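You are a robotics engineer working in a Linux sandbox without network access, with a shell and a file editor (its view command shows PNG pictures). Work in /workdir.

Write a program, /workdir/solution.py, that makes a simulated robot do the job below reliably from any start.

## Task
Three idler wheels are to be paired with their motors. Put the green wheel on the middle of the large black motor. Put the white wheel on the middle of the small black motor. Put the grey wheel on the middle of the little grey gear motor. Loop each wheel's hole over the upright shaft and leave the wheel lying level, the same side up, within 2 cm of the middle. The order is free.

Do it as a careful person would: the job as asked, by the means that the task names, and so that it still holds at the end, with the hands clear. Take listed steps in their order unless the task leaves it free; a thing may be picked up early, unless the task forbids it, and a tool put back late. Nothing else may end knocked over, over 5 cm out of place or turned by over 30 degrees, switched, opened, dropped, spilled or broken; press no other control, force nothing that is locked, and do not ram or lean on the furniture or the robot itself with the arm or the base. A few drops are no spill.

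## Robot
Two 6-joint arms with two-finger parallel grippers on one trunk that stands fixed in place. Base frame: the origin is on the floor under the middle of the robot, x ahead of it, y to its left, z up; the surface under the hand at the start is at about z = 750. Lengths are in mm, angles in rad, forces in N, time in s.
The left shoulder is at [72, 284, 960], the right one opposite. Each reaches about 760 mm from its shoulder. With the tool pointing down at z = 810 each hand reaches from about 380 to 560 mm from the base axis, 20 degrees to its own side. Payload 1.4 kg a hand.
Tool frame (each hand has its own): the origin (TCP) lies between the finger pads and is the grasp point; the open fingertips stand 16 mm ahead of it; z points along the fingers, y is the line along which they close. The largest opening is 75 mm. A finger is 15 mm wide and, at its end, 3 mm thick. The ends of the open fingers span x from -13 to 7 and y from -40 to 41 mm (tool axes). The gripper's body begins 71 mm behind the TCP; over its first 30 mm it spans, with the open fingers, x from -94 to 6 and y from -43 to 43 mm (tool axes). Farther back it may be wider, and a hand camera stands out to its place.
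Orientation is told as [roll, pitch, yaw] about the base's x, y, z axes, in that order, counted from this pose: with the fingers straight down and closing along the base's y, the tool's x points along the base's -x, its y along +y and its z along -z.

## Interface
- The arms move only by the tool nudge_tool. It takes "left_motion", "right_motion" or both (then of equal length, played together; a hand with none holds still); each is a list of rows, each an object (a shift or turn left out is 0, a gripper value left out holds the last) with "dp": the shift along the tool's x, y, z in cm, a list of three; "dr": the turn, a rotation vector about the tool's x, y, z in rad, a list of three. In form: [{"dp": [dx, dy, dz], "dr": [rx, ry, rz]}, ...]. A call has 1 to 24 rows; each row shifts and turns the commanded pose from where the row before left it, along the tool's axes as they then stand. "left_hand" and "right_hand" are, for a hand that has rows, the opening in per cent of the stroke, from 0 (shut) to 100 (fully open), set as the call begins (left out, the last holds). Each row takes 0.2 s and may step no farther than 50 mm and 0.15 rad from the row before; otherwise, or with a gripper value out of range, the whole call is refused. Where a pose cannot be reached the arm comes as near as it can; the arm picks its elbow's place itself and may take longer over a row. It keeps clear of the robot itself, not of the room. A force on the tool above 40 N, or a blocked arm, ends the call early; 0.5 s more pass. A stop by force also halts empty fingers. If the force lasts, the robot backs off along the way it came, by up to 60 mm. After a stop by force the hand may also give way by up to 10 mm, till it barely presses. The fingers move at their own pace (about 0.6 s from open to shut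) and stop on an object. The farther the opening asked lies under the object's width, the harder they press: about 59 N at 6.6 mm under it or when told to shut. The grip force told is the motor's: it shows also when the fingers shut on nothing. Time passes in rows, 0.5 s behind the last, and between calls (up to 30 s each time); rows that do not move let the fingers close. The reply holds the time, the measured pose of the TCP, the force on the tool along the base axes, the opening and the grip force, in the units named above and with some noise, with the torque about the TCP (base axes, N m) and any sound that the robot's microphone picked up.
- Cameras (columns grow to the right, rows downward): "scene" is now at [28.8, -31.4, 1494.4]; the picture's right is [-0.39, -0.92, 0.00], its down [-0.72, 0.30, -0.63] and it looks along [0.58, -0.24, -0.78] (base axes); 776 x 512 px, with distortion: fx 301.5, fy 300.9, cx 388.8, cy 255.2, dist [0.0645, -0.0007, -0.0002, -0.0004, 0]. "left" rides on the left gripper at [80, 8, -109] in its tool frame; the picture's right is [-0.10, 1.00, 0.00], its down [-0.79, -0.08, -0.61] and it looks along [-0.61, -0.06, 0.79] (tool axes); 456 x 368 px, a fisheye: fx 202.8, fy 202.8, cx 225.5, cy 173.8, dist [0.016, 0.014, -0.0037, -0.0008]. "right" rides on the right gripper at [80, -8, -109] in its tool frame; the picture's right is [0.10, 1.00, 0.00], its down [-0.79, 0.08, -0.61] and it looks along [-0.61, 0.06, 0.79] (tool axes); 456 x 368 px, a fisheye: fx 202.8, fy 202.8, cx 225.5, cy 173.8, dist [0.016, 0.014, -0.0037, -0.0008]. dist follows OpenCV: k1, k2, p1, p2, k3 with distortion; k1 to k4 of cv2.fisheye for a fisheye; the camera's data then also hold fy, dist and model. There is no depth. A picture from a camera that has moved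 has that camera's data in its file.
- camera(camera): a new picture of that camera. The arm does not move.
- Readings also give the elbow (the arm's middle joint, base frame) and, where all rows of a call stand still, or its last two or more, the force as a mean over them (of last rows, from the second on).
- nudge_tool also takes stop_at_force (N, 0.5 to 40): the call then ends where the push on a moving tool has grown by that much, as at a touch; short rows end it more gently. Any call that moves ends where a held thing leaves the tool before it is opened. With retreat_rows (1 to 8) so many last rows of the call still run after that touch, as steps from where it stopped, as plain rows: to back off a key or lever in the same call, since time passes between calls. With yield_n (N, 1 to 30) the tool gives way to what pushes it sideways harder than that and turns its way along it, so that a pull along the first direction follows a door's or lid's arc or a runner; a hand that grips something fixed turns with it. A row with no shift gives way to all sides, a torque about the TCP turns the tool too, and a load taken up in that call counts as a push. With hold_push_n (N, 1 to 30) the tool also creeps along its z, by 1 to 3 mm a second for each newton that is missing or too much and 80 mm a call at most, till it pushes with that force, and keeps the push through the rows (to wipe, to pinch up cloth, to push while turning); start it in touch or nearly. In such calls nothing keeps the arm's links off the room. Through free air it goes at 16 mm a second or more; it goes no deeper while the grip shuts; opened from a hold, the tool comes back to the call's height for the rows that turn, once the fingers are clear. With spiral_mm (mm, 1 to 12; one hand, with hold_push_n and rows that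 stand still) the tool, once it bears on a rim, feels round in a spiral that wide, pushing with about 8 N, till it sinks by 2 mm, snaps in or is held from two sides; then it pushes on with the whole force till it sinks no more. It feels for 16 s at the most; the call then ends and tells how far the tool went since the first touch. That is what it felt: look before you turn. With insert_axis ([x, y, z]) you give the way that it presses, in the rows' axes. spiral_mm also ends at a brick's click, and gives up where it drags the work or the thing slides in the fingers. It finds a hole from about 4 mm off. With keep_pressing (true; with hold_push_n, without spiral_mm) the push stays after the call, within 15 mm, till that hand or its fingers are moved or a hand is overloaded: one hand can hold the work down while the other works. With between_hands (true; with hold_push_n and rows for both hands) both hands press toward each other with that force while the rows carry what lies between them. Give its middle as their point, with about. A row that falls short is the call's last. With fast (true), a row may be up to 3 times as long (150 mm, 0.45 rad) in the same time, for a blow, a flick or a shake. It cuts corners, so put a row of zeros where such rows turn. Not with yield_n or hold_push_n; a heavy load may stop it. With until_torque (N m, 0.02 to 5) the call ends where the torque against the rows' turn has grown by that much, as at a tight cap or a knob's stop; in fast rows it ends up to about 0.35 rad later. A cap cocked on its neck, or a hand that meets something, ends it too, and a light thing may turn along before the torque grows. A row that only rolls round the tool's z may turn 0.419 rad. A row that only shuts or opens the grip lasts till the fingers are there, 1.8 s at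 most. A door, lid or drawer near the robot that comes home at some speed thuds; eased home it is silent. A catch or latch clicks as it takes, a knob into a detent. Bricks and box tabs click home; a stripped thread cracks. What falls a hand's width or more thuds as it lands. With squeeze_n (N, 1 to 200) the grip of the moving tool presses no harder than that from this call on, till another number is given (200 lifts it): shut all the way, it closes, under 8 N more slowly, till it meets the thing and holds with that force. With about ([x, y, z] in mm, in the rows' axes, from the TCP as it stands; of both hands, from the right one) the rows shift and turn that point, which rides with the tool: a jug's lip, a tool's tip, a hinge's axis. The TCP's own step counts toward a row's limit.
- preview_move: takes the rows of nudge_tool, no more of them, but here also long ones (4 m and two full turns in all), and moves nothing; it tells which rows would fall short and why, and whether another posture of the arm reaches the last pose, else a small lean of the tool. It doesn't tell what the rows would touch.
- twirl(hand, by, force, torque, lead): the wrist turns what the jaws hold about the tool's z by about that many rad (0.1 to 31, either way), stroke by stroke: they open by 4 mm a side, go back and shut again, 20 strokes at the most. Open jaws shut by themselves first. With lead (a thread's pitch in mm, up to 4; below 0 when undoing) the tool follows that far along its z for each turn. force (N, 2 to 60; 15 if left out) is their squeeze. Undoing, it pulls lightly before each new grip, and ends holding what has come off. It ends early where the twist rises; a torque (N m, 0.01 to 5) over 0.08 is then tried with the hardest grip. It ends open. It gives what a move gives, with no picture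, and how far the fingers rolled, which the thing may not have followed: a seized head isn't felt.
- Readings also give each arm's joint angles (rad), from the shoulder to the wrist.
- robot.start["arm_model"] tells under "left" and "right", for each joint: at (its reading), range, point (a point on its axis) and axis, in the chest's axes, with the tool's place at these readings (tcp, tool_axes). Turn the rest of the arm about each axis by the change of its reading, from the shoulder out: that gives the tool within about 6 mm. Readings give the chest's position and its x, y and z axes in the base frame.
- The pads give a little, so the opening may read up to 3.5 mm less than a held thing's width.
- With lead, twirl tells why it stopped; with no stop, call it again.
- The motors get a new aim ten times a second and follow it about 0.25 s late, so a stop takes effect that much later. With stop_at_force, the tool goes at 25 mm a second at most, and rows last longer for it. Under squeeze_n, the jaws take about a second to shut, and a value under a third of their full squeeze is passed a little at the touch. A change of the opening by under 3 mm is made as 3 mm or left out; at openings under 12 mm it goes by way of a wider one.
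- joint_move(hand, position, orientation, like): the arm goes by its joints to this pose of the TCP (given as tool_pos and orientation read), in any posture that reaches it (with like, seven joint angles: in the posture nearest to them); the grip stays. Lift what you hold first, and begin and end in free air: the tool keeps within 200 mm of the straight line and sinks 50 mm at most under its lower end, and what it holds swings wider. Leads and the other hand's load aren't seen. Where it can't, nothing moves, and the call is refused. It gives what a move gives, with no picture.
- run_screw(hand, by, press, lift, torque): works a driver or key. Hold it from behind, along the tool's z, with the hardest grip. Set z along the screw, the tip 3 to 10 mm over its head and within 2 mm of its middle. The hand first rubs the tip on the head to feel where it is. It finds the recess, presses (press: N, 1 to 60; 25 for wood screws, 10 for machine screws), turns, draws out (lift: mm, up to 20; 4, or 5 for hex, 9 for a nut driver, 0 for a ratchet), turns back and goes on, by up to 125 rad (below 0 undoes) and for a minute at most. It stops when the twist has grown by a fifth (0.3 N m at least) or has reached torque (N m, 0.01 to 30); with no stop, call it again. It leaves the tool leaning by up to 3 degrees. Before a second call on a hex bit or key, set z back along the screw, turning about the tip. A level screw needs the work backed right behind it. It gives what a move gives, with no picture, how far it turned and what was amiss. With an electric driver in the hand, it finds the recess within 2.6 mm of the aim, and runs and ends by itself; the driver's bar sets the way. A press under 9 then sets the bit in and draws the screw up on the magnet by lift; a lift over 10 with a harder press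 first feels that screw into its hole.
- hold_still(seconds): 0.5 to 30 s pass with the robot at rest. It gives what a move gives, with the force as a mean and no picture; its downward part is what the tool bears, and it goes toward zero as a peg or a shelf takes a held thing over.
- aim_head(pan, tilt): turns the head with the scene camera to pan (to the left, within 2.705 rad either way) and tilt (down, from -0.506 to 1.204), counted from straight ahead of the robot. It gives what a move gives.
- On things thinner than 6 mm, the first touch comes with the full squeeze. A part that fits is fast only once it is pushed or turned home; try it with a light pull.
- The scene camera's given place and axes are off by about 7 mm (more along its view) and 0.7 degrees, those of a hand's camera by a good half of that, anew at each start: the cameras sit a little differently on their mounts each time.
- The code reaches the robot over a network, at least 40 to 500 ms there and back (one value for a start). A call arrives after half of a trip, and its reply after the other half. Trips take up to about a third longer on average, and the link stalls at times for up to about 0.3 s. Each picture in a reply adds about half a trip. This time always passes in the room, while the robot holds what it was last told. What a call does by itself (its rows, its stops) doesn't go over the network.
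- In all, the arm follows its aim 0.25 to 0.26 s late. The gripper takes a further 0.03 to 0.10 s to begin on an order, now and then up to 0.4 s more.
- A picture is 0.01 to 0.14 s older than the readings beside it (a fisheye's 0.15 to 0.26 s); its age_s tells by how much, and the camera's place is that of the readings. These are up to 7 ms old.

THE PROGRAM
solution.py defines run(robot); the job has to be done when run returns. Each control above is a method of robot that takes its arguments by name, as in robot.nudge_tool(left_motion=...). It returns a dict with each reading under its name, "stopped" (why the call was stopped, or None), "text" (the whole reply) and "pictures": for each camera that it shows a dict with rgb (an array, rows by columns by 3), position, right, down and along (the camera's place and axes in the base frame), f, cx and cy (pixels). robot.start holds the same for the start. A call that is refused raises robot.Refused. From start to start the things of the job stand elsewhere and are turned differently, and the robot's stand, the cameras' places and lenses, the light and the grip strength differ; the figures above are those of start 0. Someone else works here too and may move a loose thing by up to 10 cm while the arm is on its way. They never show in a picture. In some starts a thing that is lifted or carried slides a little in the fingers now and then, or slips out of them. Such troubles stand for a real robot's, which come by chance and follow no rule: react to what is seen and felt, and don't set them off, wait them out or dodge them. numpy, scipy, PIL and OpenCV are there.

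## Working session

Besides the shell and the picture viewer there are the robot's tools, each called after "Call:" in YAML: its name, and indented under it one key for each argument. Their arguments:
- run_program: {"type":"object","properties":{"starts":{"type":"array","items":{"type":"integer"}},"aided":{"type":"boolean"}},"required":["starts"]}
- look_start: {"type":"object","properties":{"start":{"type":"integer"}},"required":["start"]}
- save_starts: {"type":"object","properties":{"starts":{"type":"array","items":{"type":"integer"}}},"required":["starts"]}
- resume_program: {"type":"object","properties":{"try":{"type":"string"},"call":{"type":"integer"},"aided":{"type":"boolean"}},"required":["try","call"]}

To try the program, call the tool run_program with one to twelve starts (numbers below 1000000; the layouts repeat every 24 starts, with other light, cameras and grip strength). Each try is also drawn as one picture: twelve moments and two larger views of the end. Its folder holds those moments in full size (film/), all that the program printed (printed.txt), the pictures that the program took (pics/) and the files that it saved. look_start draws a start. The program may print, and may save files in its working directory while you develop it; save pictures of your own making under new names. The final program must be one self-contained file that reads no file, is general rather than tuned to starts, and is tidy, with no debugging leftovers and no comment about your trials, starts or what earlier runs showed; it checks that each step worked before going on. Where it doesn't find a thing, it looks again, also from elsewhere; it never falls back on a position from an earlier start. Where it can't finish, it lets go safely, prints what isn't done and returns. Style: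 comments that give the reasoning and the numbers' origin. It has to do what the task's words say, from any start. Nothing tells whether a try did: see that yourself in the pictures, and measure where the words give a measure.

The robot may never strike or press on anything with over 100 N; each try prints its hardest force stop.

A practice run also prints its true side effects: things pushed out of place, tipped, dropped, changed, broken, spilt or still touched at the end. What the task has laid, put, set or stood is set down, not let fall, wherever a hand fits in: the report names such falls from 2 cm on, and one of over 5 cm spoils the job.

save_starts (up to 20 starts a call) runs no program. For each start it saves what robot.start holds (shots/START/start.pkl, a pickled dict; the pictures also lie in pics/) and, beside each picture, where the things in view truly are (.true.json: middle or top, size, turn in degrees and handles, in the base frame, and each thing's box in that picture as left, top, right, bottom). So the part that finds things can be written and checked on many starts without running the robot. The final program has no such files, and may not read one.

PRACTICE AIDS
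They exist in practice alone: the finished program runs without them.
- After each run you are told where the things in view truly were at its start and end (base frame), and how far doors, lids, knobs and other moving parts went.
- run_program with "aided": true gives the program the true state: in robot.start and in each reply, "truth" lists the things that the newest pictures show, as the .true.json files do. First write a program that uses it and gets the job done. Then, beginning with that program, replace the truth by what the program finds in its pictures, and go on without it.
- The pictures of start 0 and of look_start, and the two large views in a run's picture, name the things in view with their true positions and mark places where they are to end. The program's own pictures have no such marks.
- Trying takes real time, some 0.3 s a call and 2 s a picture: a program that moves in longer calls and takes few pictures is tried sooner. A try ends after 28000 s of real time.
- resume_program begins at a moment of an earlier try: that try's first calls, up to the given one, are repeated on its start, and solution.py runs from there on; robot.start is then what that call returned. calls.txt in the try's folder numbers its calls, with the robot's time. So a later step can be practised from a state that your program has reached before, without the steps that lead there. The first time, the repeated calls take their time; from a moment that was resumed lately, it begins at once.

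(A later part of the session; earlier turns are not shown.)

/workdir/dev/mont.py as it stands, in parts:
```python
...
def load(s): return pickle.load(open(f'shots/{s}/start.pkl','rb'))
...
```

View /workdir/dev/m0.png

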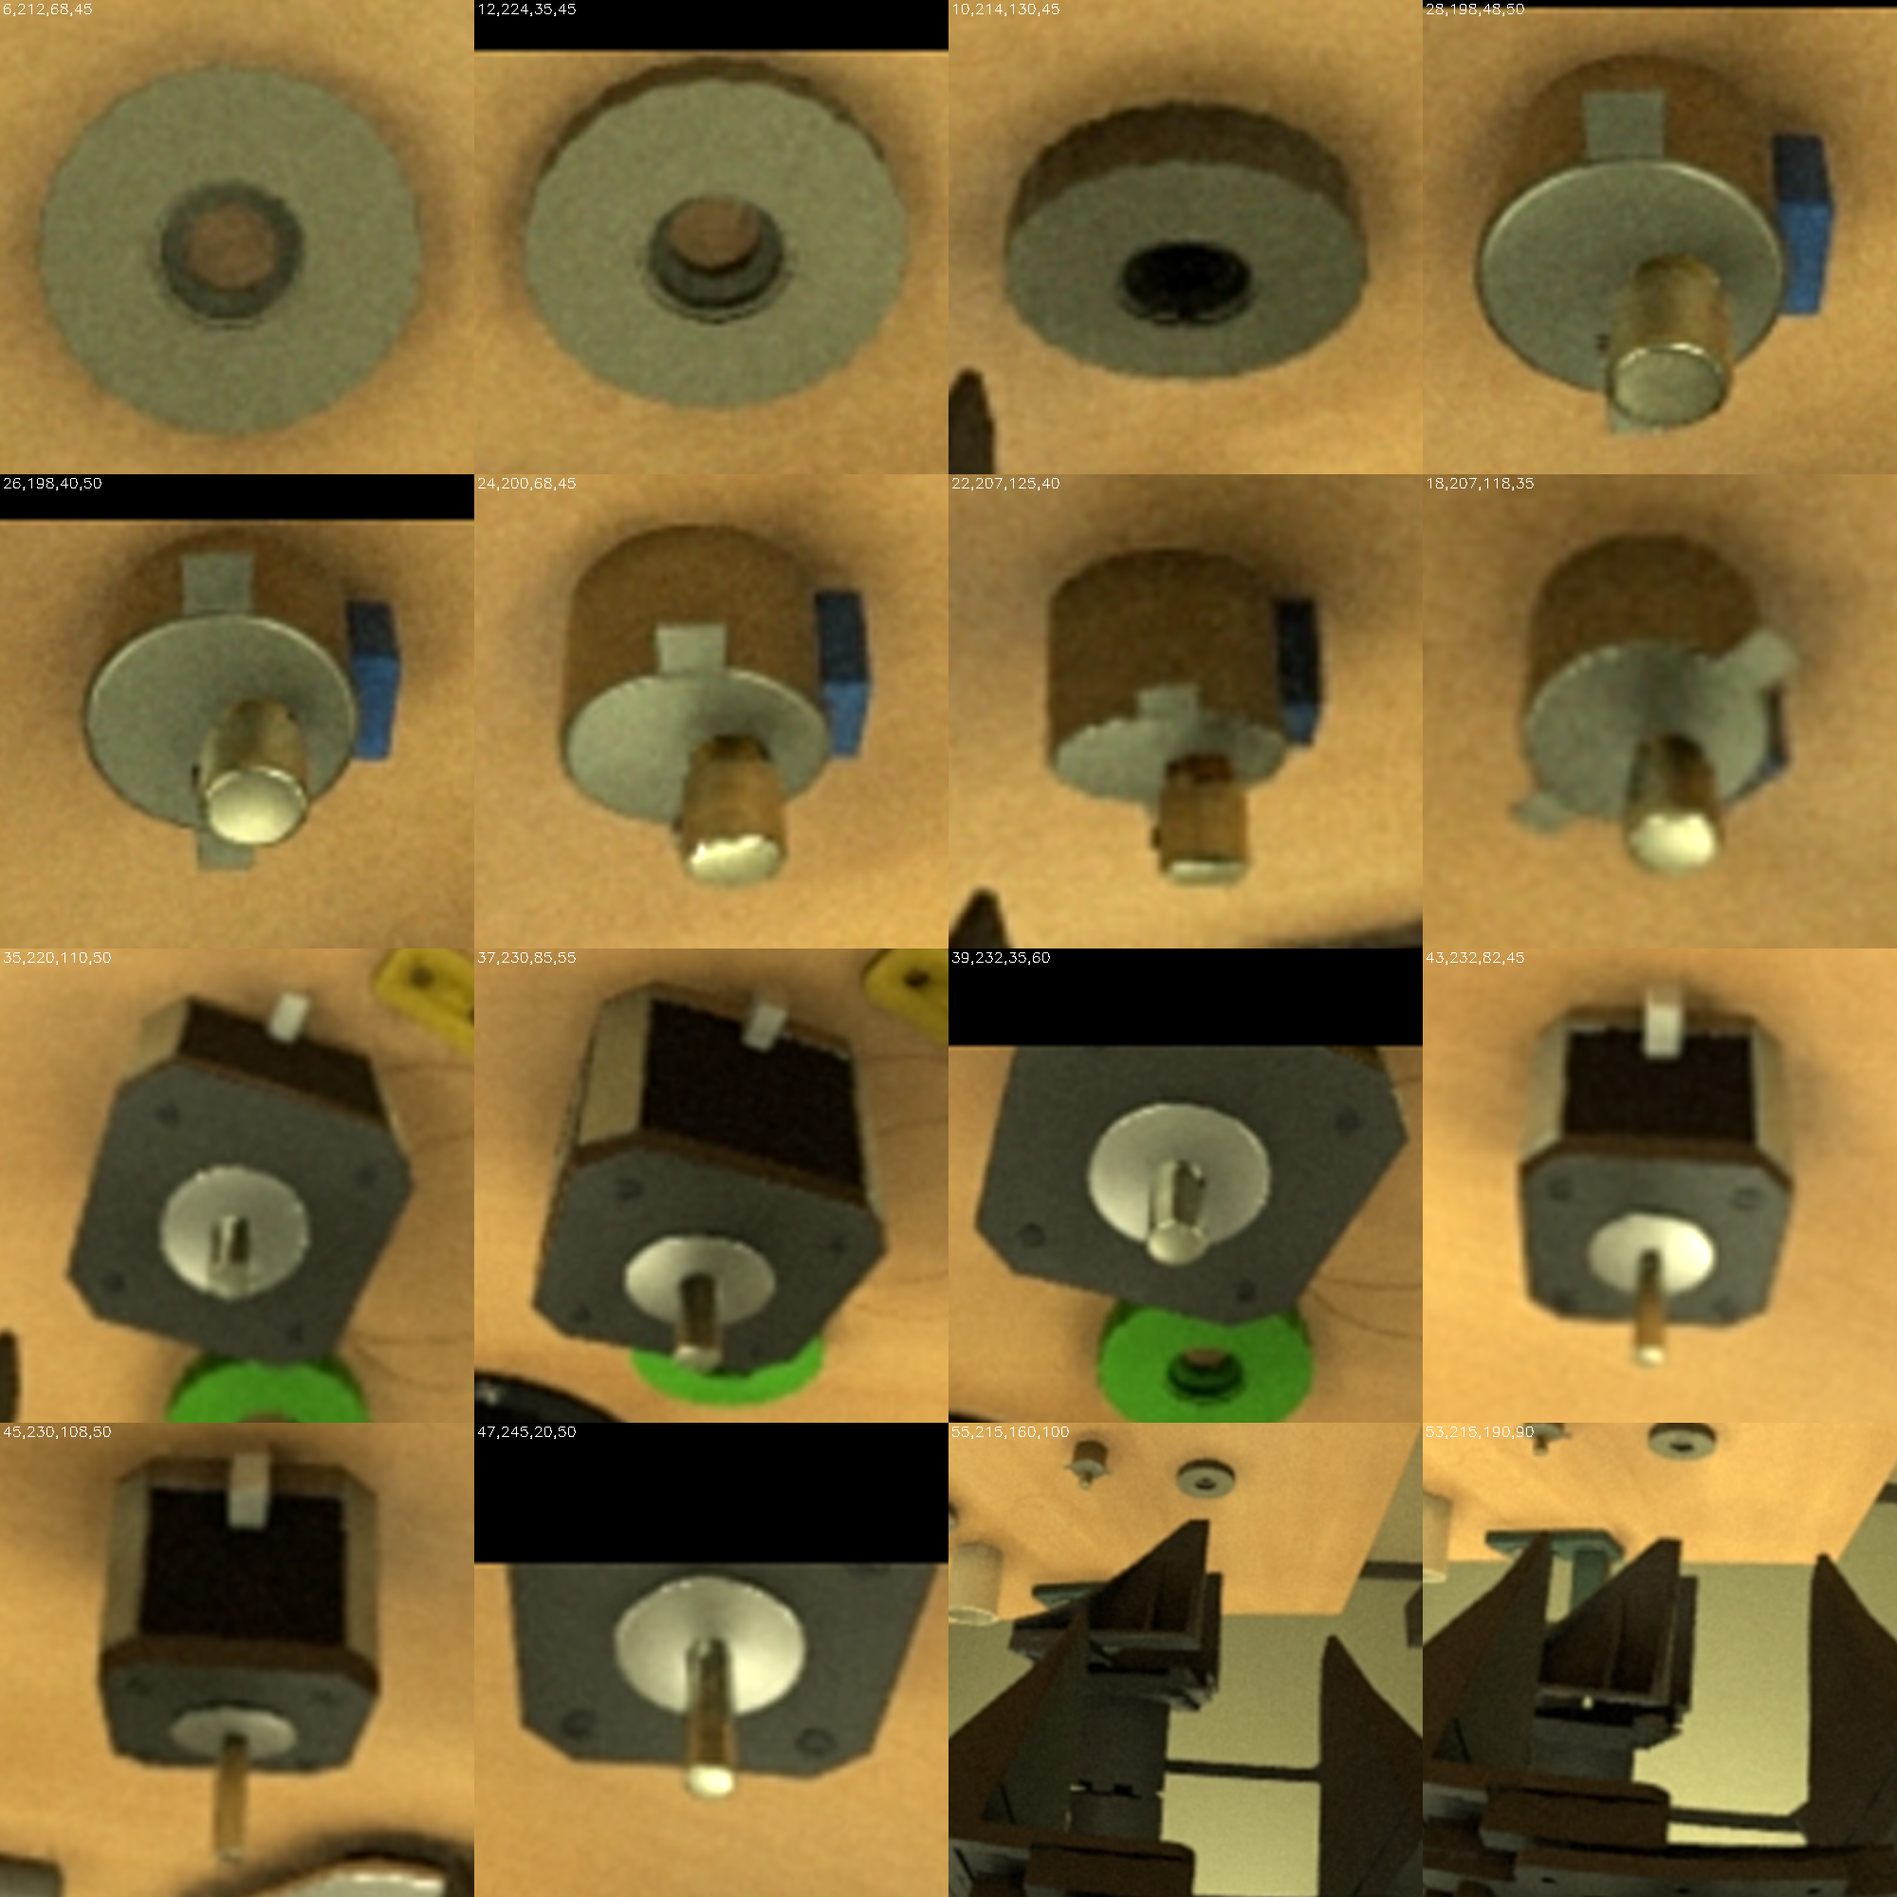

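```bash
cd /workdir; cat > dev/cam.py <<'E'
import numpy as np, cv2
from scipy.spatial.transform import Rotation as Rot
class Cam:
    def __init__(s,p):
        s.p=np.array(p['position'],float); R=np.array([p['right'],p['down'],p['along']],float).T
        s.R=Rot.from_matrix(R).as_matrix(); s.f=np.array([p['f'],p.get('fy',p['f'])]); s.c=np.array([p['cx'],p['cy']]); s.d=np.array(p['dist']); s.fish=p['model']=='fisheye'; s.rgb=p.get('rgb')
    def pix(s,X):
        X=np.asarray(X,float)
        if s.fish:
            r=np.hypot(X[...,0],X[...,1])+1e-9; t=np.arctan2(r,X[...,2]); t2=t*t; k=s.d
            td=t*(1+t2*(k[0]+t2*(k[1]+t2*(k[2]+t2*k[3]))))
            return X[...,:2]*(td/r)[...,None]*s.f+s.c
        x=X[...,0]/X[...,2]; y=X[...,1]/X[...,2]; r2=x*x+y*y; k1,k2,p1,p2,k3=s.d
        g=1+r2*(k1+r2*(k2+r2*k3))
        return np.stack([x*g+2*p1*x*y+p2*(r2+2*x*x),y*g+p1*(r2+2*y*y)+2*p2*x*y],-1)*s.f+s.c
    def proj(s,P): return s.pix((np.asarray(P,float)-s.p)@s.R)
    def ray(s,uv):
        uv=np.asarray(uv,float); q=(uv-s.c)/s.f
        if s.fish:
            td=np.linalg.norm(q,axis=-1)+1e-9; t=td.copy(); k=s.d
            for i in range(8):
                t2=t*t; t=td/(1+t2*(k[0]+t2*(k[1]+t2*(k[2]+t2*k[3]))))
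            return np.concatenate([q*(np.sin(t)/td)[...,None],np.cos(t)[...,None]],-1)
        x=q.copy()
        for i in range(10):
            x=x+(q-(s.pix(np.concatenate([x,np.ones_like(x[...,:1])],-1))-s.c)/s.f)*0.85
        v=np.concatenate([x,np.ones_like(x[...,:1])],-1); return v/np.linalg.norm(v,axis=-1,keepdims=True)
E
cat > dev/boxerr.py <<'E'
import pickle,json,sys,numpy as np
sys.path.insert(0,'dev')
from cam import *
from scipy.optimize import least_squares
np.set_printoptions(precision=1,suppress=True,linewidth=200)
log=pickle.load(open('runs/004_start2/log.pkl','rb'))
def box(cam,t,dp=np.zeros(3),dr=np.zeros(3)):
    s=np.array(t['size'])/2; c=np.array([[a,b,d] for a in(-1,1) for b in(-1,1) for d in(-1,1)])*s
    P=Rot.from_euler('z',t['yaw'],degrees=True).apply(c)+t['centre']
    uv=cam.pix((P-cam.p-dp)@(Rot.from_rotvec(dr).as_matrix()@cam.R)); return np.r_[uv.min(0),uv.max(0)]
def box2(cam,t,dp=np.zeros(3),dr=np.zeros(3)):
    a=np.linspace(0,6.283,60); c=np.array([[27.7*np.cos(x),27.7*np.sin(x),z] for x in a for z in(-6,6)])
    P=c+t['centre']
    uv=cam.pix((P-cam.p-dp)@(Rot.from_rotvec(dr).as_matrix()@cam.R)); return np.r_[uv.min(0),uv.max(0)]
for i,(n,k,r) in enumerate(log):
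    if n!='camera': continue
    c,p=list(r['pictures'].items())[0]; cam=Cam(p)
    for t in r['truth']:
        if 'box' in t and 'size' in t and 'wheel' in t['name']:
            print(i,c,t['name'][:12],t['box'],box2(cam,t)-t['box'])
E
python3 dev/boxerr.py; cat runs/004_start2/pics/0*left.json | head -c 600; ls runs/004_start2/pics | head -20
```

```text
{"position": [237.9, 110.4, 1044.1], "right": [0.0987, 0.9951, -0.011], "down": [0.7848, -0.0711, 0.6157], "along": [0.6119, -0.0694, -0.7879], "f": 202.8, "cx": 225.5, "cy": 173.8, "fy": 202.8, "dist": [0.016, 0.014, -0.0037, -0.0008], "model": "fisheye", "age_s": 0.214}{"position": [302.8, 170.2, 1012.8], "right": [0.3844, 0.9232, -0.002], "down": [0.7301, -0.3026, 0.6127], "along": [0.565, -0.2369, -0.7903], "f": 202.8, "cx": 225.5, "cy": 173.8, "fy": 202.8, "dist": [0.016, 0.014, -0.0037, -0.0008], "model": "fisheye", "age_s": 0.219}{"position": [363.7, 191.9, 954.9], "right": [0.3828, 0.9000_left.json
000_left.png
000_right.json
000_right.png
000_scene.json
000_scene.png
002_left.json
002_left.png
004_left.json
004_left.png
007_left.json
007_left.png
009_left.json
009_left.png
012_left.json
012_left.png
015_left.json
015_left.png
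017_left.json
017_left.png
```

```bash
cd /workdir; python3 - <<'E'
import pickle
log=pickle.load(open('runs/004_start2/log.pkl','rb'))
print(log[6][2]['truth'][:4]); print(log[0][2]['truth'][:2]); print(log[5][2]['truth'][:2])
E
cat > dev/boxerr.py <<'E'
import pickle,json,sys,numpy as np
sys.path.insert(0,'dev')
from cam import *
from scipy.optimize import least_squares
np.set_printoptions(precision=1,suppress=True,linewidth=200)
def box2(cam,t,dp=np.zeros(3),dr=np.zeros(3)):
    a=np.linspace(0,6.283,60); c=np.array([[27.7*np.cos(x),27.7*np.sin(x),z] for x in a for z in(-6,6)])
    P=c+t['centre']
    uv=cam.pix((P-cam.p-dp)@(Rot.from_rotvec(dr).as_matrix()@cam.R)); return np.r_[uv.min(0),uv.max(0)]
for s in range(24):
    d=pickle.load(open(f'shots/{s}/start.pkl','rb'))['pictures']
    for c in ['scene','left','right']:
        o=''
        for t in json.load(open(f'shots/{s}/pics/000_{c}.true.json'))['things']:
            if 'box' in t and 'size' in t and 'wheel' in t['name']:
                b=np.array(t['box']); e=box2(Cam(d[c]),t)-b
                o+=f"  at {(b[:2]+b[2:])//2} d {(e[:2]+e[2:])/2} s {e[2:]-e[:2]}"
        print(s,c,o)
E
python3 dev/boxerr.py
```

```text
[{'name': 'green idler wheel', 'centre': [456.0, -265.0, 756.0], 'size': [56.0, 55.0, 12.0], 'yaw': -8.0, 'tilt': 0, 'foot_top_z': [750.0, 762.0]}, {'name': 'large stepper motor', 'centre': [367.0, -276.0, 775.0], 'size': [66.0, 57.0, 51.0], 'yaw': 164.0, 'tilt': 0, 'foot_top_z': [750.0, 801.0]}, {'name': 'white idler wheel', 'centre': [408.0, -85.0, 756.0], 'size': [56.0, 55.0, 12.0], 'yaw': -11.0, 'tilt': 0, 'foot_top_z': [750.0, 762.0]}, {'name': 'small stepper motor marked x', 'centre': [585.0, -86.0, 770.0], 'size': [51.0, 42.0, 40.0], 'yaw': -155.0, 'tilt': 0, 'foot_top_z': [750.0, 790.0]}]
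[{'name': 'green idler wheel', 'centre': [456.0, -265.0, 756.0], 'size': [56.0, 55.0, 12.0], 'yaw': -8.0, 'tilt': 0, 'foot_top_z': [750.0, 762.0]}, {'name': 'large stepper motor', 'centre': [367.0, -276.0, 775.0], 'size': [66.0, 57.0, 51.0], 'yaw': 164.0, 'tilt': 0, 'foot_top_z': [750.0, 801.0]}]
[{'name': 'green idler wheel', 'centre': [456.0, -265.0, 756.0], 'size': [56.0, 55.0, 12.0], 'yaw': -8.0, 'tilt': 0, 'foot_top_z': [750.0, 762.0]}, {'name': 'large stepper motor', 'centre': [367.0, -276.0, 775.0], 'size': [66.0, 57.0, 51.0], 'yaw': 164.0, 'tilt': 0, 'foot_top_z': [750.0, 801.0]}]
0 scene   at [396 253] d [ 1.6 -0.3] s [-0.4 -0.1]  at [395 290] d [ 1.7 -1.5] s [-0.7 -0.5]  at [361 303] d [-0.4 -1.6] s [ 5.2 -0.5]
0 left   at [196 193] d [-13.4   0.6] s [0.1 0.2]
0 right   at [200 225] d [5.6 0.2] s [-0.7 -0.4]  at [235 191] d [ 2.8 -3. ] s [-1.6 -0.2]
1 scene   at [526 250] d [-5.   6.2] s [ 0.3 -0.3]  at [420 269] d [-4.6  4.3] s [-0.1  0.7]  at [352 238] d [-9.5 -3.3] s [ 9.5 12.2]
1 left   at [104 206] d [8.5 2.3] s [3.5 1.5]  at [180 162] d [7.2 0.9] s [-0.9 -2.2]
1 right   at [338 215] d [-7.5  6.2] s [10.1  6.4]  at [404 192] d [-1.8  2.9] s [-0.1 -1. ]  at [425 205] d [-1.2  2.6] s [-0.5 -1.3]
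2 scene   at [529 238] d [ 5.6 -6. ] s [ 1.2 -0. ]  at [448 246] d [ 5.2 -4.8] s [-0.5  0.2]  at [342 227] d [ 4.  -3.5] s [ 2.6 -0.6]
2 left   at [ 71 188] d [ 4.  -5.6] s [-0.3 -0.4]  at [126 162] d [ 4.4 -5.5] s [-0.4 -0.2]  at [259 156] d [10.2 -5.4] s [ 3.4 -1.4]
2 right   at [208 154] d [-2.6  1. ] s [-1.4 -0.8]  at [299 140] d [-2.2  3.3] s [-0.6 -1.4]  at [382 154] d [-2.5  6.1] s [-1.5 -2.3]
3 scene   at [459 280] d [-1.5 -4.1] s [-1.  -0.9]  at [373 310] d [-1.  -3.6] s [-0.2 -0.4]  at [340 370] d [-0.4 -4.8] s [-0.5 -0.1]
3 left   at [200 216] d [-3.8 -2.3] s [-2.1 -1.5]  at [241 127] d [-5.8  0.1] s [-2.1 -1.7]  at [199  36] d [-5.5  1.3] s [-3.1 -2. ]
3 right   at [378 186] d [ 8.6 -3.9] s [-0.2  0.2]  at [402 123] d [ 5.1 -5.2] s [-5.  -5.7]
4 scene   at [497 218] d [-2.9  6.6] s [ 0.2 -0.3]  at [426 296] d [-5.7  6. ] s [ 4.3 -1.3]
4 left   at [179 175] d [-2.7 -1.8] s [-0.4 -0.2]  at [267 227] d [-2.7 -1.7] s [-1.1  0.2]
4 right   at [269 231] d [14.3  1. ] s [10.1  0.6]  at [361 185] d [ 9.1 -1. ] s [-0.8 -0.1]  at [368 223] d [10.  -0.2] s [-0.8 -0.5]
5 scene   at [416 198] d [-1.9  0.3] s [-0.5  0.7]  at [336 183] d [-2.9  0.2] s [0.6 0.3]
5 left   at [ 97 176] d [4.6 1.3] s [-0.6 -0.5]  at [196 181] d [ 5.5 -0.6] s [-0.6 -0.4]  at [320 171] d [ 5.4 -2.1] s [-0.5 -0.6]
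5 right   at [362 200] d [ 2.8 -2.1] s [-0.9 -1.2]  at [411 208] d [ 2.4 -0.3] s [-0. -2.]  at [447 204] d [2.7 1.7] s [-0.2 -2. ]
6 scene   at [435 256] d [ 1.4 -0.4] s [-0.3  0.6]  at [365 316] d [0.6 0.7] s [-0.6 -0.6]  at [318 330] d [0.2 0.8] s [ 0.1 -0.3]
6 left   at [ 99 227] d [ 0.7 -4.1] s [-1.3 -1.7]  at [171 156] d [ 2.5 -1.2] s [-0.4  2.7]  at [248 136] d [3.8 0.8] s [-2.  -1.3]
6 right   at [215 199] d [-1.9  5.7] s [ 0.3 -0.2]  at [370 139] d [-4.   1.2] s [-3.1 -4.1]  at [416 142] d [-4.9  0.2] s [-3.  -4.9]
7 scene   at [395 189] d [ 0.5 -2.4] s [-0.1 -0.1]  at [358 218] d [ 0.3 -3.1] s [ 0.1 -0.9]  at [288 277] d [-5.4 -5.1] s [8.7 2.8]
7 left   at [103 200] d [-5.   6.4] s [-1.2 -0.7]  at [142 187] d [-4.5  5.3] s [0.5 1.3]  at [257 153] d [-6.5  1.9] s [-2.   0.1]
7 right   at [201 161] d [6.9 3.8] s [-0.8 -0.4]  at [260 152] d [6.9 4.1] s [-1.1 -0.6]  at [351 140] d [8.8 3.6] s [-1.5 -1.3]
8 scene   at [569 277] d [-7.8 -2. ] s [-1.  -0.5]  at [431 254] d [-4.6  0.3] s [-0.3 -1.3]  at [344 225] d [-4.8 -2.5] s [3.5 6.7]
8 left   at [ 89 221] d [-1.8 -9.3] s [-1.5 -2.7]  at [189 195] d [-5.2 -7.4] s [8.6 0.2]
8 right   at [346 225] d [-0.4 -1.3] s [4.5 0.9]  at [423 207] d [ 1.3 -1. ] s [-0.2 -1.9]  at [452 208] d [ 1.4 -0.8] s [-0.6 -1.5]
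9 scene   at [429 170] d [ 1.2 -0.5] s [ 0.1 -0.3]  at [343 218] d [ 2.1 -0.1] s [-0.4  0.5]  at [226 220] d [7.4 1.1] s [10.5 -1.1]
9 left   at [ 80 195] d [-5.6  4.3] s [-0.3 -0.2]  at [165 161] d [-5.1  5.9] s [-1.   1.9]  at [311 181] d [-10.2   8.9] s [11.7  9.6]
9 right   at [184 161] d [-8.2  1.1] s [ 5.3 -1.4]  at [305 142] d [-8.   4.7] s [-1.2 -2.1]  at [378 179] d [-9.5  4.7] s [-0.1 -0.4]
10 scene   at [458 248] d [-2.4 -1.5] s [-0.3  0.8]  at [319 345] d [-3.1 -2.2] s [ 0.6 -0.9]  at [290 289] d [-5.3 -8.7] s [ 5.1 12.3]
10 left   at [105 215] d [0.6 3.3] s [-2.1 -1.5]  at [216 102] d [-1.  4.] s [-2.8 -0.4]  at [268 179] d [0.4 2.6] s [ 0.7 -1.6]
10 right   at [348 212] d [-7.9 13.7] s [-1.5 -2.4]  at [454 136] d [-1.3 28.5] s [-0.3 -6.6]  at [444 180] d [-7.1 24.9] s [-0.4 -1.7]
11 scene   at [447 179] d [2.8 3.3] s [-0.4 -0.4]  at [304 230] d [3.1 2.3] s [-0.2 -1.1]
11 left   at [118 208] d [5.8 7. ] s [-1.5 -2.3]  at [264 104] d [-1.1  3. ] s [-3.1 -1.7]
11 right   at [376 209] d [0.1 6.6] s [-1.  -1.1]  at [446 201] d [0.8 7. ] s [ 0.2 -1. ]
12 scene   at [397 198] d [-2.8 -3.7] s [-1.  1.]  at [319 272] d [-3.1 -2.9] s [-0.3 -0.5]  at [303 243] d [-8.  -1.6] s [13.3  4.2]
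12 left   at [117 208] d [ 2.7 -0.8] s [-0.8 -2.5]  at [218 144] d [ 4.4 -0.2] s [ 0.  -0.1]  at [239 184] d [3.5 0.6] s [-0.2 -0. ]
12 right   at [207 178] d [6.7 4. ] s [-0.8 -0.4]  at [353 142] d [ 3.4 -6.5] s [-2.2 -2.7]  at [342 180] d [ 6.7 -5.9] s [-1.6 -0.1]
13 scene   at [344 257] d [1.1 0.1] s [-1.1 -0.2]  at [233 328] d [2.5 1.6] s [-1.3 -0.5]  at [254 253] d [1.7 1.5] s [-0.1 -1.2]
13 left   at [151 150] d [-8.3  8.7] s [-1.4 -1.4]  at [254  64] d [-9.  8.] s [-4.2 -2. ]  at [245 152] d [-8.1  7.6] s [ 0.4 -0.1]
13 right   at [271 181] d [ -6.6 -10.5] s [18.9  0.4]  at [398 138] d [-17.1 -16.8] s [-3.4 -4.2]  at [355 202] d [-13.3 -16.8] s [-1.6 -1.2]
14 scene   at [408 156] d [-2.8  2. ] s [-0.6 -0. ]  at [335 267] d [-2.1  2.6] s [-0.4 -1.2]
14 left   at [202 121] d [-7.7  4. ] s [-1.4 -0.1]  at [258 209] d [-7.3  3.8] s [-0.6  0.4]
14 right   at [399 165] d [ 8.6 -6.4] s [-0.9  0.4]  at [374 229] d [ 9.5 -4.7] s [-0.9 -1.6]
15 scene   at [472 250] d [-0.5 -0.1] s [ 0.1 -0.3]  at [348 283] d [-0.5 -0.4] s [-0.3 -0.2]
15 left   at [ 98 205] d [ 9.1 -2.3] s [-1.3 -2. ]  at [220 137] d [ 1.8 -7.8] s [-0.1 -0.2]  at [273 210] d [  5.9 -11.4] s [-0.9 -1.2]
15 right   at [241 196] d [-2.7 -3.5] s [-1.4 -0.3]  at [387 139] d [-0.2  6. ] s [-2.2 -4.5]  at [383 199] d [-2.8  4.5] s [ 0.1 -1. ]
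16 scene   at [479 273] d [-4.5 -4.4] s [-1.2 -1. ]  at [392 309] d [-3.5 -5.5] s [-1.3  0.1]  at [304 272] d [-2.  -5.1] s [-0.2 -1.1]
16 left   at [120 164] d [-4.4  9.7] s [-0.9 -0.9]  at [205 112] d [-7.2  4.2] s [-1.1  0.4]  at [321 154] d [-3.8 -1.9] s [-1.5 -0.1]
16 right   at [200 134] d [-6.   4.9] s [-0.4 -0.3]  at [316 101] d [-5.5  0.8] s [-3.7 -4.3]  at [378 155] d [-3.4  0. ] s [-1.6 -1.3]
17 scene   at [440 229] d [-0.5 -0.3] s [-1.2  0.2]  at [353 293] d [-5.6 -0.6] s [ 8.5 -0.6]
17 left   at [100 212] d [11.3 11. ] s [-1.6 -2.4]  at [189 185] d [5.9 5.1] s [ 2.6 -0.2]  at [249 172] d [5.9 0.2] s [-0.1  1.1]
17 right   at [363 191] d [2.  4.6] s [-0.7 -0.8]  at [393 184] d [1.9 5.9] s [-0.6 -0.5]
18 scene   at [391 195] d [-6.6  1.9] s [-0.5 -0.4]  at [318 285] d [-4.8  1.6] s [-1.9 -0.2]  at [249 296] d [-4.4  2.7] s [-0.6 -1.3]
18 left   at [174 126] d [10.4 -0.9] s [-2.9 -2.8]  at [262 103] d [9.4 0.6] s [-2.1 -2.7]
18 right   at [247 228] d [ 6.4 -0.5] s [-1.1  0.1]  at [349 153] d [ 3.6 -4.2] s [-1.5 -0.6]  at [397 155] d [ 3.8 -6.5] s [-1.3 -1.1]
19 scene   at [346 245] d [-1.8  2.7] s [-0.6 -0.3]  at [293 308] d [-2.   2.7] s [-0.4  0.2]  at [262 280] d [-1.7  2.5] s [0.2 0.2]
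19 left   at [188 218] d [-16.6  -8.1] s [14.4  2.7]  at [210 144] d [-8.2 -7.3] s [ 0.5 -0.3]  at [263 172] d [-8.8 -5.8] s [ 0.9 -0. ]
19 right   at [267 215] d [ 5.  -3.8] s [6.6 0.4]  at [348 148] d [ 1.5 -3.1] s [-1.3 -2.4]  at [364 183] d [ 1.7 -3.5] s [-0.7 -0.9]
20 scene   at [395 283] d [-0.4 -2.2] s [-0.8 -0.8]  at [372 357] d [-0.7 -2.6] s [-0.2  0.1]  at [353 326] d [-6.3 -2. ] s [11.7 -1.5]
20 left   at [126 194] d [ 3.5 -3.4] s [-0.2 -0.9]  at [158 116] d [ 8.1 -1.2] s [-2.8 -2.3]  at [185 160] d [5.5 0.2] s [-0.8 -1.1]
20 right   at [258 191] d [-0.2  2.3] s [ 0.6 -0.4]  at [344 132] d [-0.8  2.2] s [-3.  -3.9]  at [336 174] d [-1.5  1.9] s [-0.2 -0.6]
21 scene   at [426 240] d [ 3.3 -1.6] s [-0.3 -0.6]  at [367 232] d [ 3.7 -1.5] s [-1. -0.]  at [269 275] d [ 4.6 -1.9] s [-1.3 -0.6]
21 left   at [110 162] d [-4.5 -4.1] s [-0.6 -1.5]  at [181 169] d [-2.6 -7.5] s [-0.9 -0.1]  at [317  96] d [-2.3 -8.9] s [-4.2 -4.6]
21 right   at [358 195] d [ 2.4 -0. ] s [-2.3 -0.6]  at [389 204] d [ 3.3 -1.7] s [-1.  -0.5]  at [445 182] d [ 3. -5.] s [-0.9  0.7]
22 scene   at [391 234] d [ 2.1 -5.9] s [-0.9 -0.6]  at [260 333] d [ 4.8 -7.5] s [-0.5 -2.1]  at [217 291] d [ 6.1 -7.3] s [ 0.8 -0.9]
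22 left   at [104 197] d [-0.2 11.2] s [ 0.  -0.4]  at [213 104] d [-2.5 10. ] s [-1.6 -1.1]  at [264 159] d [2.6 9.8] s [ 7.6 -0.8]
22 right   at [341 223] d [-1.7 -0.8] s [3.4 1.6]  at [445 187] d [ -3.6 -15.2] s [-1.4 -0.3]  at [434 214] d [  0.3 -12.9] s [-1.8  0.1]
23 scene   at [364 258] d [1.4 3.6] s [-0.5 -0.3]  at [296 349] d [0.6 3.7] s [-0.5 -0.8]  at [250 364] d [-0.4  4.2] s [ 0.9 -0.2]
23 left   at [114 212] d [-1.3  0.9] s [12.1  7.7]  at [202 138] d [-2.1 -1. ] s [-1.9 -0.1]  at [267 136] d [-3.1  2.2] s [-2.2 -2.5]
23 right   at [377 185] d [20.4 -4.7] s [ 0.9 -0.3]  at [393 189] d [20.6 -4. ] s [-0.1 -1. ]
```

```bash
cd /workdir; cat > dev/edge.py <<'E'
import pickle,sys,numpy as np,cv2
from scipy.optimize import least_squares
from scipy.special import erf
np.set_printoptions(precision=2,suppress=True,linewidth=200)
# profile across the inner edge of a finger: blur width and the gamma in which it is symmetric
for s in range(24):
  d=pickle.load(open(f'shots/{s}/start.pkl','rb'))['pictures']
  o=''
  for c in ['left','right']:
    im=d[c]['rgb'][...,0].astype(float)
    best=None
    for x0,sg in ((178,1),(280,-1)):
        ys=np.arange(185,225); xs=np.arange(x0-16,x0+16); P=im[np.ix_(ys,xs)]
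        def f(p):
            a,b,lo,hi,sig,g=p
            t=0.5+0.5*erf(sg*(xs[None]-a-b*(ys[:,None]-205))/sig/1.414)
            return ((abs(lo)**g*(1-t)+hi**g*t)**(1/g)-P)[np.abs(xs[None]-xe-0*ys[:,None])<8]
        xe=xs[np.argmax(sg*np.diff(P.mean(0)))]
        r=least_squares(f,[xe,0,40,200,1,1.5],bounds=([0,-1,1,1,.2,.3],[500,1,255,255,5,4]))
        if best is None or r.cost<best.cost: best=r
    o+=f" {c} {best.x} rms {np.sqrt(np.mean(best.fun**2)):.1f}"
  print(s,o,d['left']['f'],d['right']['f'],d['left']['cx'],d['left']['cy'],d['left']['dist'],d['scene']['f'])
E
python3 dev/edge.py
```

```text
0  left [288.81   0.13  39.23 162.82   1.05   0.77] rms 5.3 right [272.02   0.    37.18 181.28   1.06   1.57] rms 3.6 202.8 202.8 225.5 173.8 [ 0.02  0.01 -0.   -0.  ] 301.5
1  left [165.74  -0.    48.54 227.95   0.66   0.3 ] rms 4.6 right [272.83  -0.34  41.96 198.34   3.57   0.3 ] rms 31.1 202.8 202.8 225.5 173.8 [ 0.02  0.01 -0.   -0.  ] 393.1
2  left [276.84   0.13  42.95 163.72   0.65   0.3 ] rms 3.9 right [270.9    0.01  32.6  169.45   0.79   2.72] rms 9.3 202.8 202.8 225.5 173.8 [ 0.02  0.01 -0.   -0.  ] 358.6
3  left [287.86   0.13  33.85 165.89   0.8    1.39] rms 3.7 right [170.46  -0.31  54.48 197.28   1.66   0.3 ] rms 21.4 202.8 202.8 225.5 173.8 [ 0.02  0.01 -0.   -0.  ] 368.6
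4  left [180.95   0.02  36.58 170.75   1.04   2.3 ] rms 3.9 right [272.49  -0.02  32.1  148.87   0.66   2.18] rms 5.6 202.8 202.8 225.5 173.8 [ 0.02  0.01 -0.   -0.  ] 366.5
5  left [176.43   0.    32.93 166.52   0.58   1.98] rms 3.7 right [274.54  -0.    44.63 185.88   0.78   0.65] rms 5.0 202.8 202.8 225.5 173.8 [ 0.02  0.01 -0.   -0.  ] 288.6
6  left [180.35   0.02  35.94 168.2    0.63   0.92] rms 2.7 right [271.63  -0.01  30.85 172.94   0.53   1.42] rms 3.4 202.8 202.8 225.5 173.8 [ 0.02  0.01 -0.   -0.  ] 278.5
7  left [281.13   0.14  55.91 206.84   1.03   2.1 ] rms 2.7 right [266.11   0.17  31.1  161.75   1.85   4.  ] rms 29.8 202.8 202.8 225.5 173.8 [ 0.02  0.01 -0.   -0.  ] 311.9
8  left [178.63  -0.01  45.22 187.48   0.55   0.3 ] rms 30.9 right [270.43  -0.    40.62 172.48   0.83   0.3 ] rms 4.7 202.8 202.8 225.5 173.8 [ 0.02  0.01 -0.   -0.  ] 366.9
9  left [178.64  -0.    47.6  209.8    0.82   1.88] rms 3.8 right [279.53   0.01  36.06 182.79   0.8    0.3 ] rms 6.8 202.8 202.8 225.5 173.8 [ 0.02  0.01 -0.   -0.  ] 324.8
10  left [177.56   0.01  37.11 178.93   0.69   0.3 ] rms 4.0 right [256.7   -0.95  44.21 172.52   3.41   0.3 ] rms 24.7 202.8 202.8 225.5 173.8 [ 0.02  0.01 -0.   -0.  ] 389.9
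11  left [178.93   0.01  44.02 206.22   0.58   0.3 ] rms 4.6 right [273.79  -0.01  43.07 192.78   0.2    4.  ] rms 5.0 202.8 202.8 225.5 173.8 [ 0.02  0.01 -0.   -0.  ] 335.1
12  left [279.62   0.13  48.92 192.18   0.68   0.3 ] rms 4.2 right [272.96   0.01  32.48 175.61   0.52   4.  ] rms 4.5 202.8 202.8 225.5 173.8 [ 0.02  0.01 -0.   -0.  ] 286.9
13  left [179.1    0.01  30.84 160.74   0.88   1.49] rms 4.1 right [171.61  -0.13  49.89 189.93   0.82   0.3 ] rms 3.3 202.8 202.8 225.5 173.8 [ 0.02  0.01 -0.   -0.  ] 362.2
14  left [178.51  -0.    38.01 185.51   0.85   2.01] rms 3.6 right [270.5   -0.    33.9  141.95   0.75   0.3 ] rms 6.1 202.8 202.8 225.5 173.8 [ 0.02  0.01 -0.   -0.  ] 317.8
15  left [183.31   0.01  40.43 183.31   0.82   3.03] rms 3.6 right [277.88  -0.02  39.45 190.65   0.58   0.3 ] rms 3.8 202.8 202.8 225.5 173.8 [ 0.02  0.01 -0.   -0.  ] 346.7
16  left [175.4   -0.01  43.05 210.87   0.38   2.61] rms 5.2 right [175.53  -0.12  57.7  208.18   0.98   1.96] rms 2.6 202.8 202.8 225.5 173.8 [ 0.02  0.01 -0.   -0.  ] 314.1
17  left [279.44   0.13  52.1  189.29   0.85   0.3 ] rms 3.3 right [267.59  -0.02  39.68 160.62   0.44   3.98] rms 8.9 202.8 202.8 225.5 173.8 [ 0.02  0.01 -0.   -0.  ] 393.5
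18  left [174.88   0.02  48.05 224.57   1.     2.46] rms 2.8 right [166.98  -0.13  56.59 216.87   0.78   0.52] rms 3.9 202.8 202.8 225.5 173.8 [ 0.02  0.01 -0.   -0.  ] 388.7
19  left [285.7    0.12  40.13 147.68   0.66   0.3 ] rms 9.5 right [170.86  -0.13  52.27 198.19   0.84   1.53] rms 3.0 202.8 202.8 225.5 173.8 [ 0.02  0.01 -0.   -0.  ] 288.6
20  left [279.24   0.12  41.28 166.86   0.66   0.3 ] rms 4.1 right [177.74   0.44  47.71 181.38   1.75   4.  ] rms 29.6 202.8 202.8 225.5 173.8 [ 0.02  0.01 -0.   -0.  ] 346.5
21  left [284.32   0.14  50.76 183.88   0.39   0.3 ] rms 4.7 right [166.38  -0.11  44.73 171.33   0.75   0.3 ] rms 15.3 202.8 202.8 225.5 173.8 [ 0.02  0.01 -0.   -0.  ] 335.9
22  left [279.59   0.13  45.01 165.55   0.56   4.  ] rms 4.7 right [271.82  -0.02  38.26 164.37   1.02   1.44] rms 3.7 202.8 202.8 225.5 173.8 [ 0.02  0.01 -0.   -0.  ] 390.1
23  left [279.86   0.12  42.92 168.95   0.98   0.82] rms 2.6 right [169.05  -0.09  44.2  150.93   0.87   0.3 ] rms 27.0 202.8 202.8 225.5 173.8 [ 0.02  0.01 -0.   -0.  ] 324.6
```

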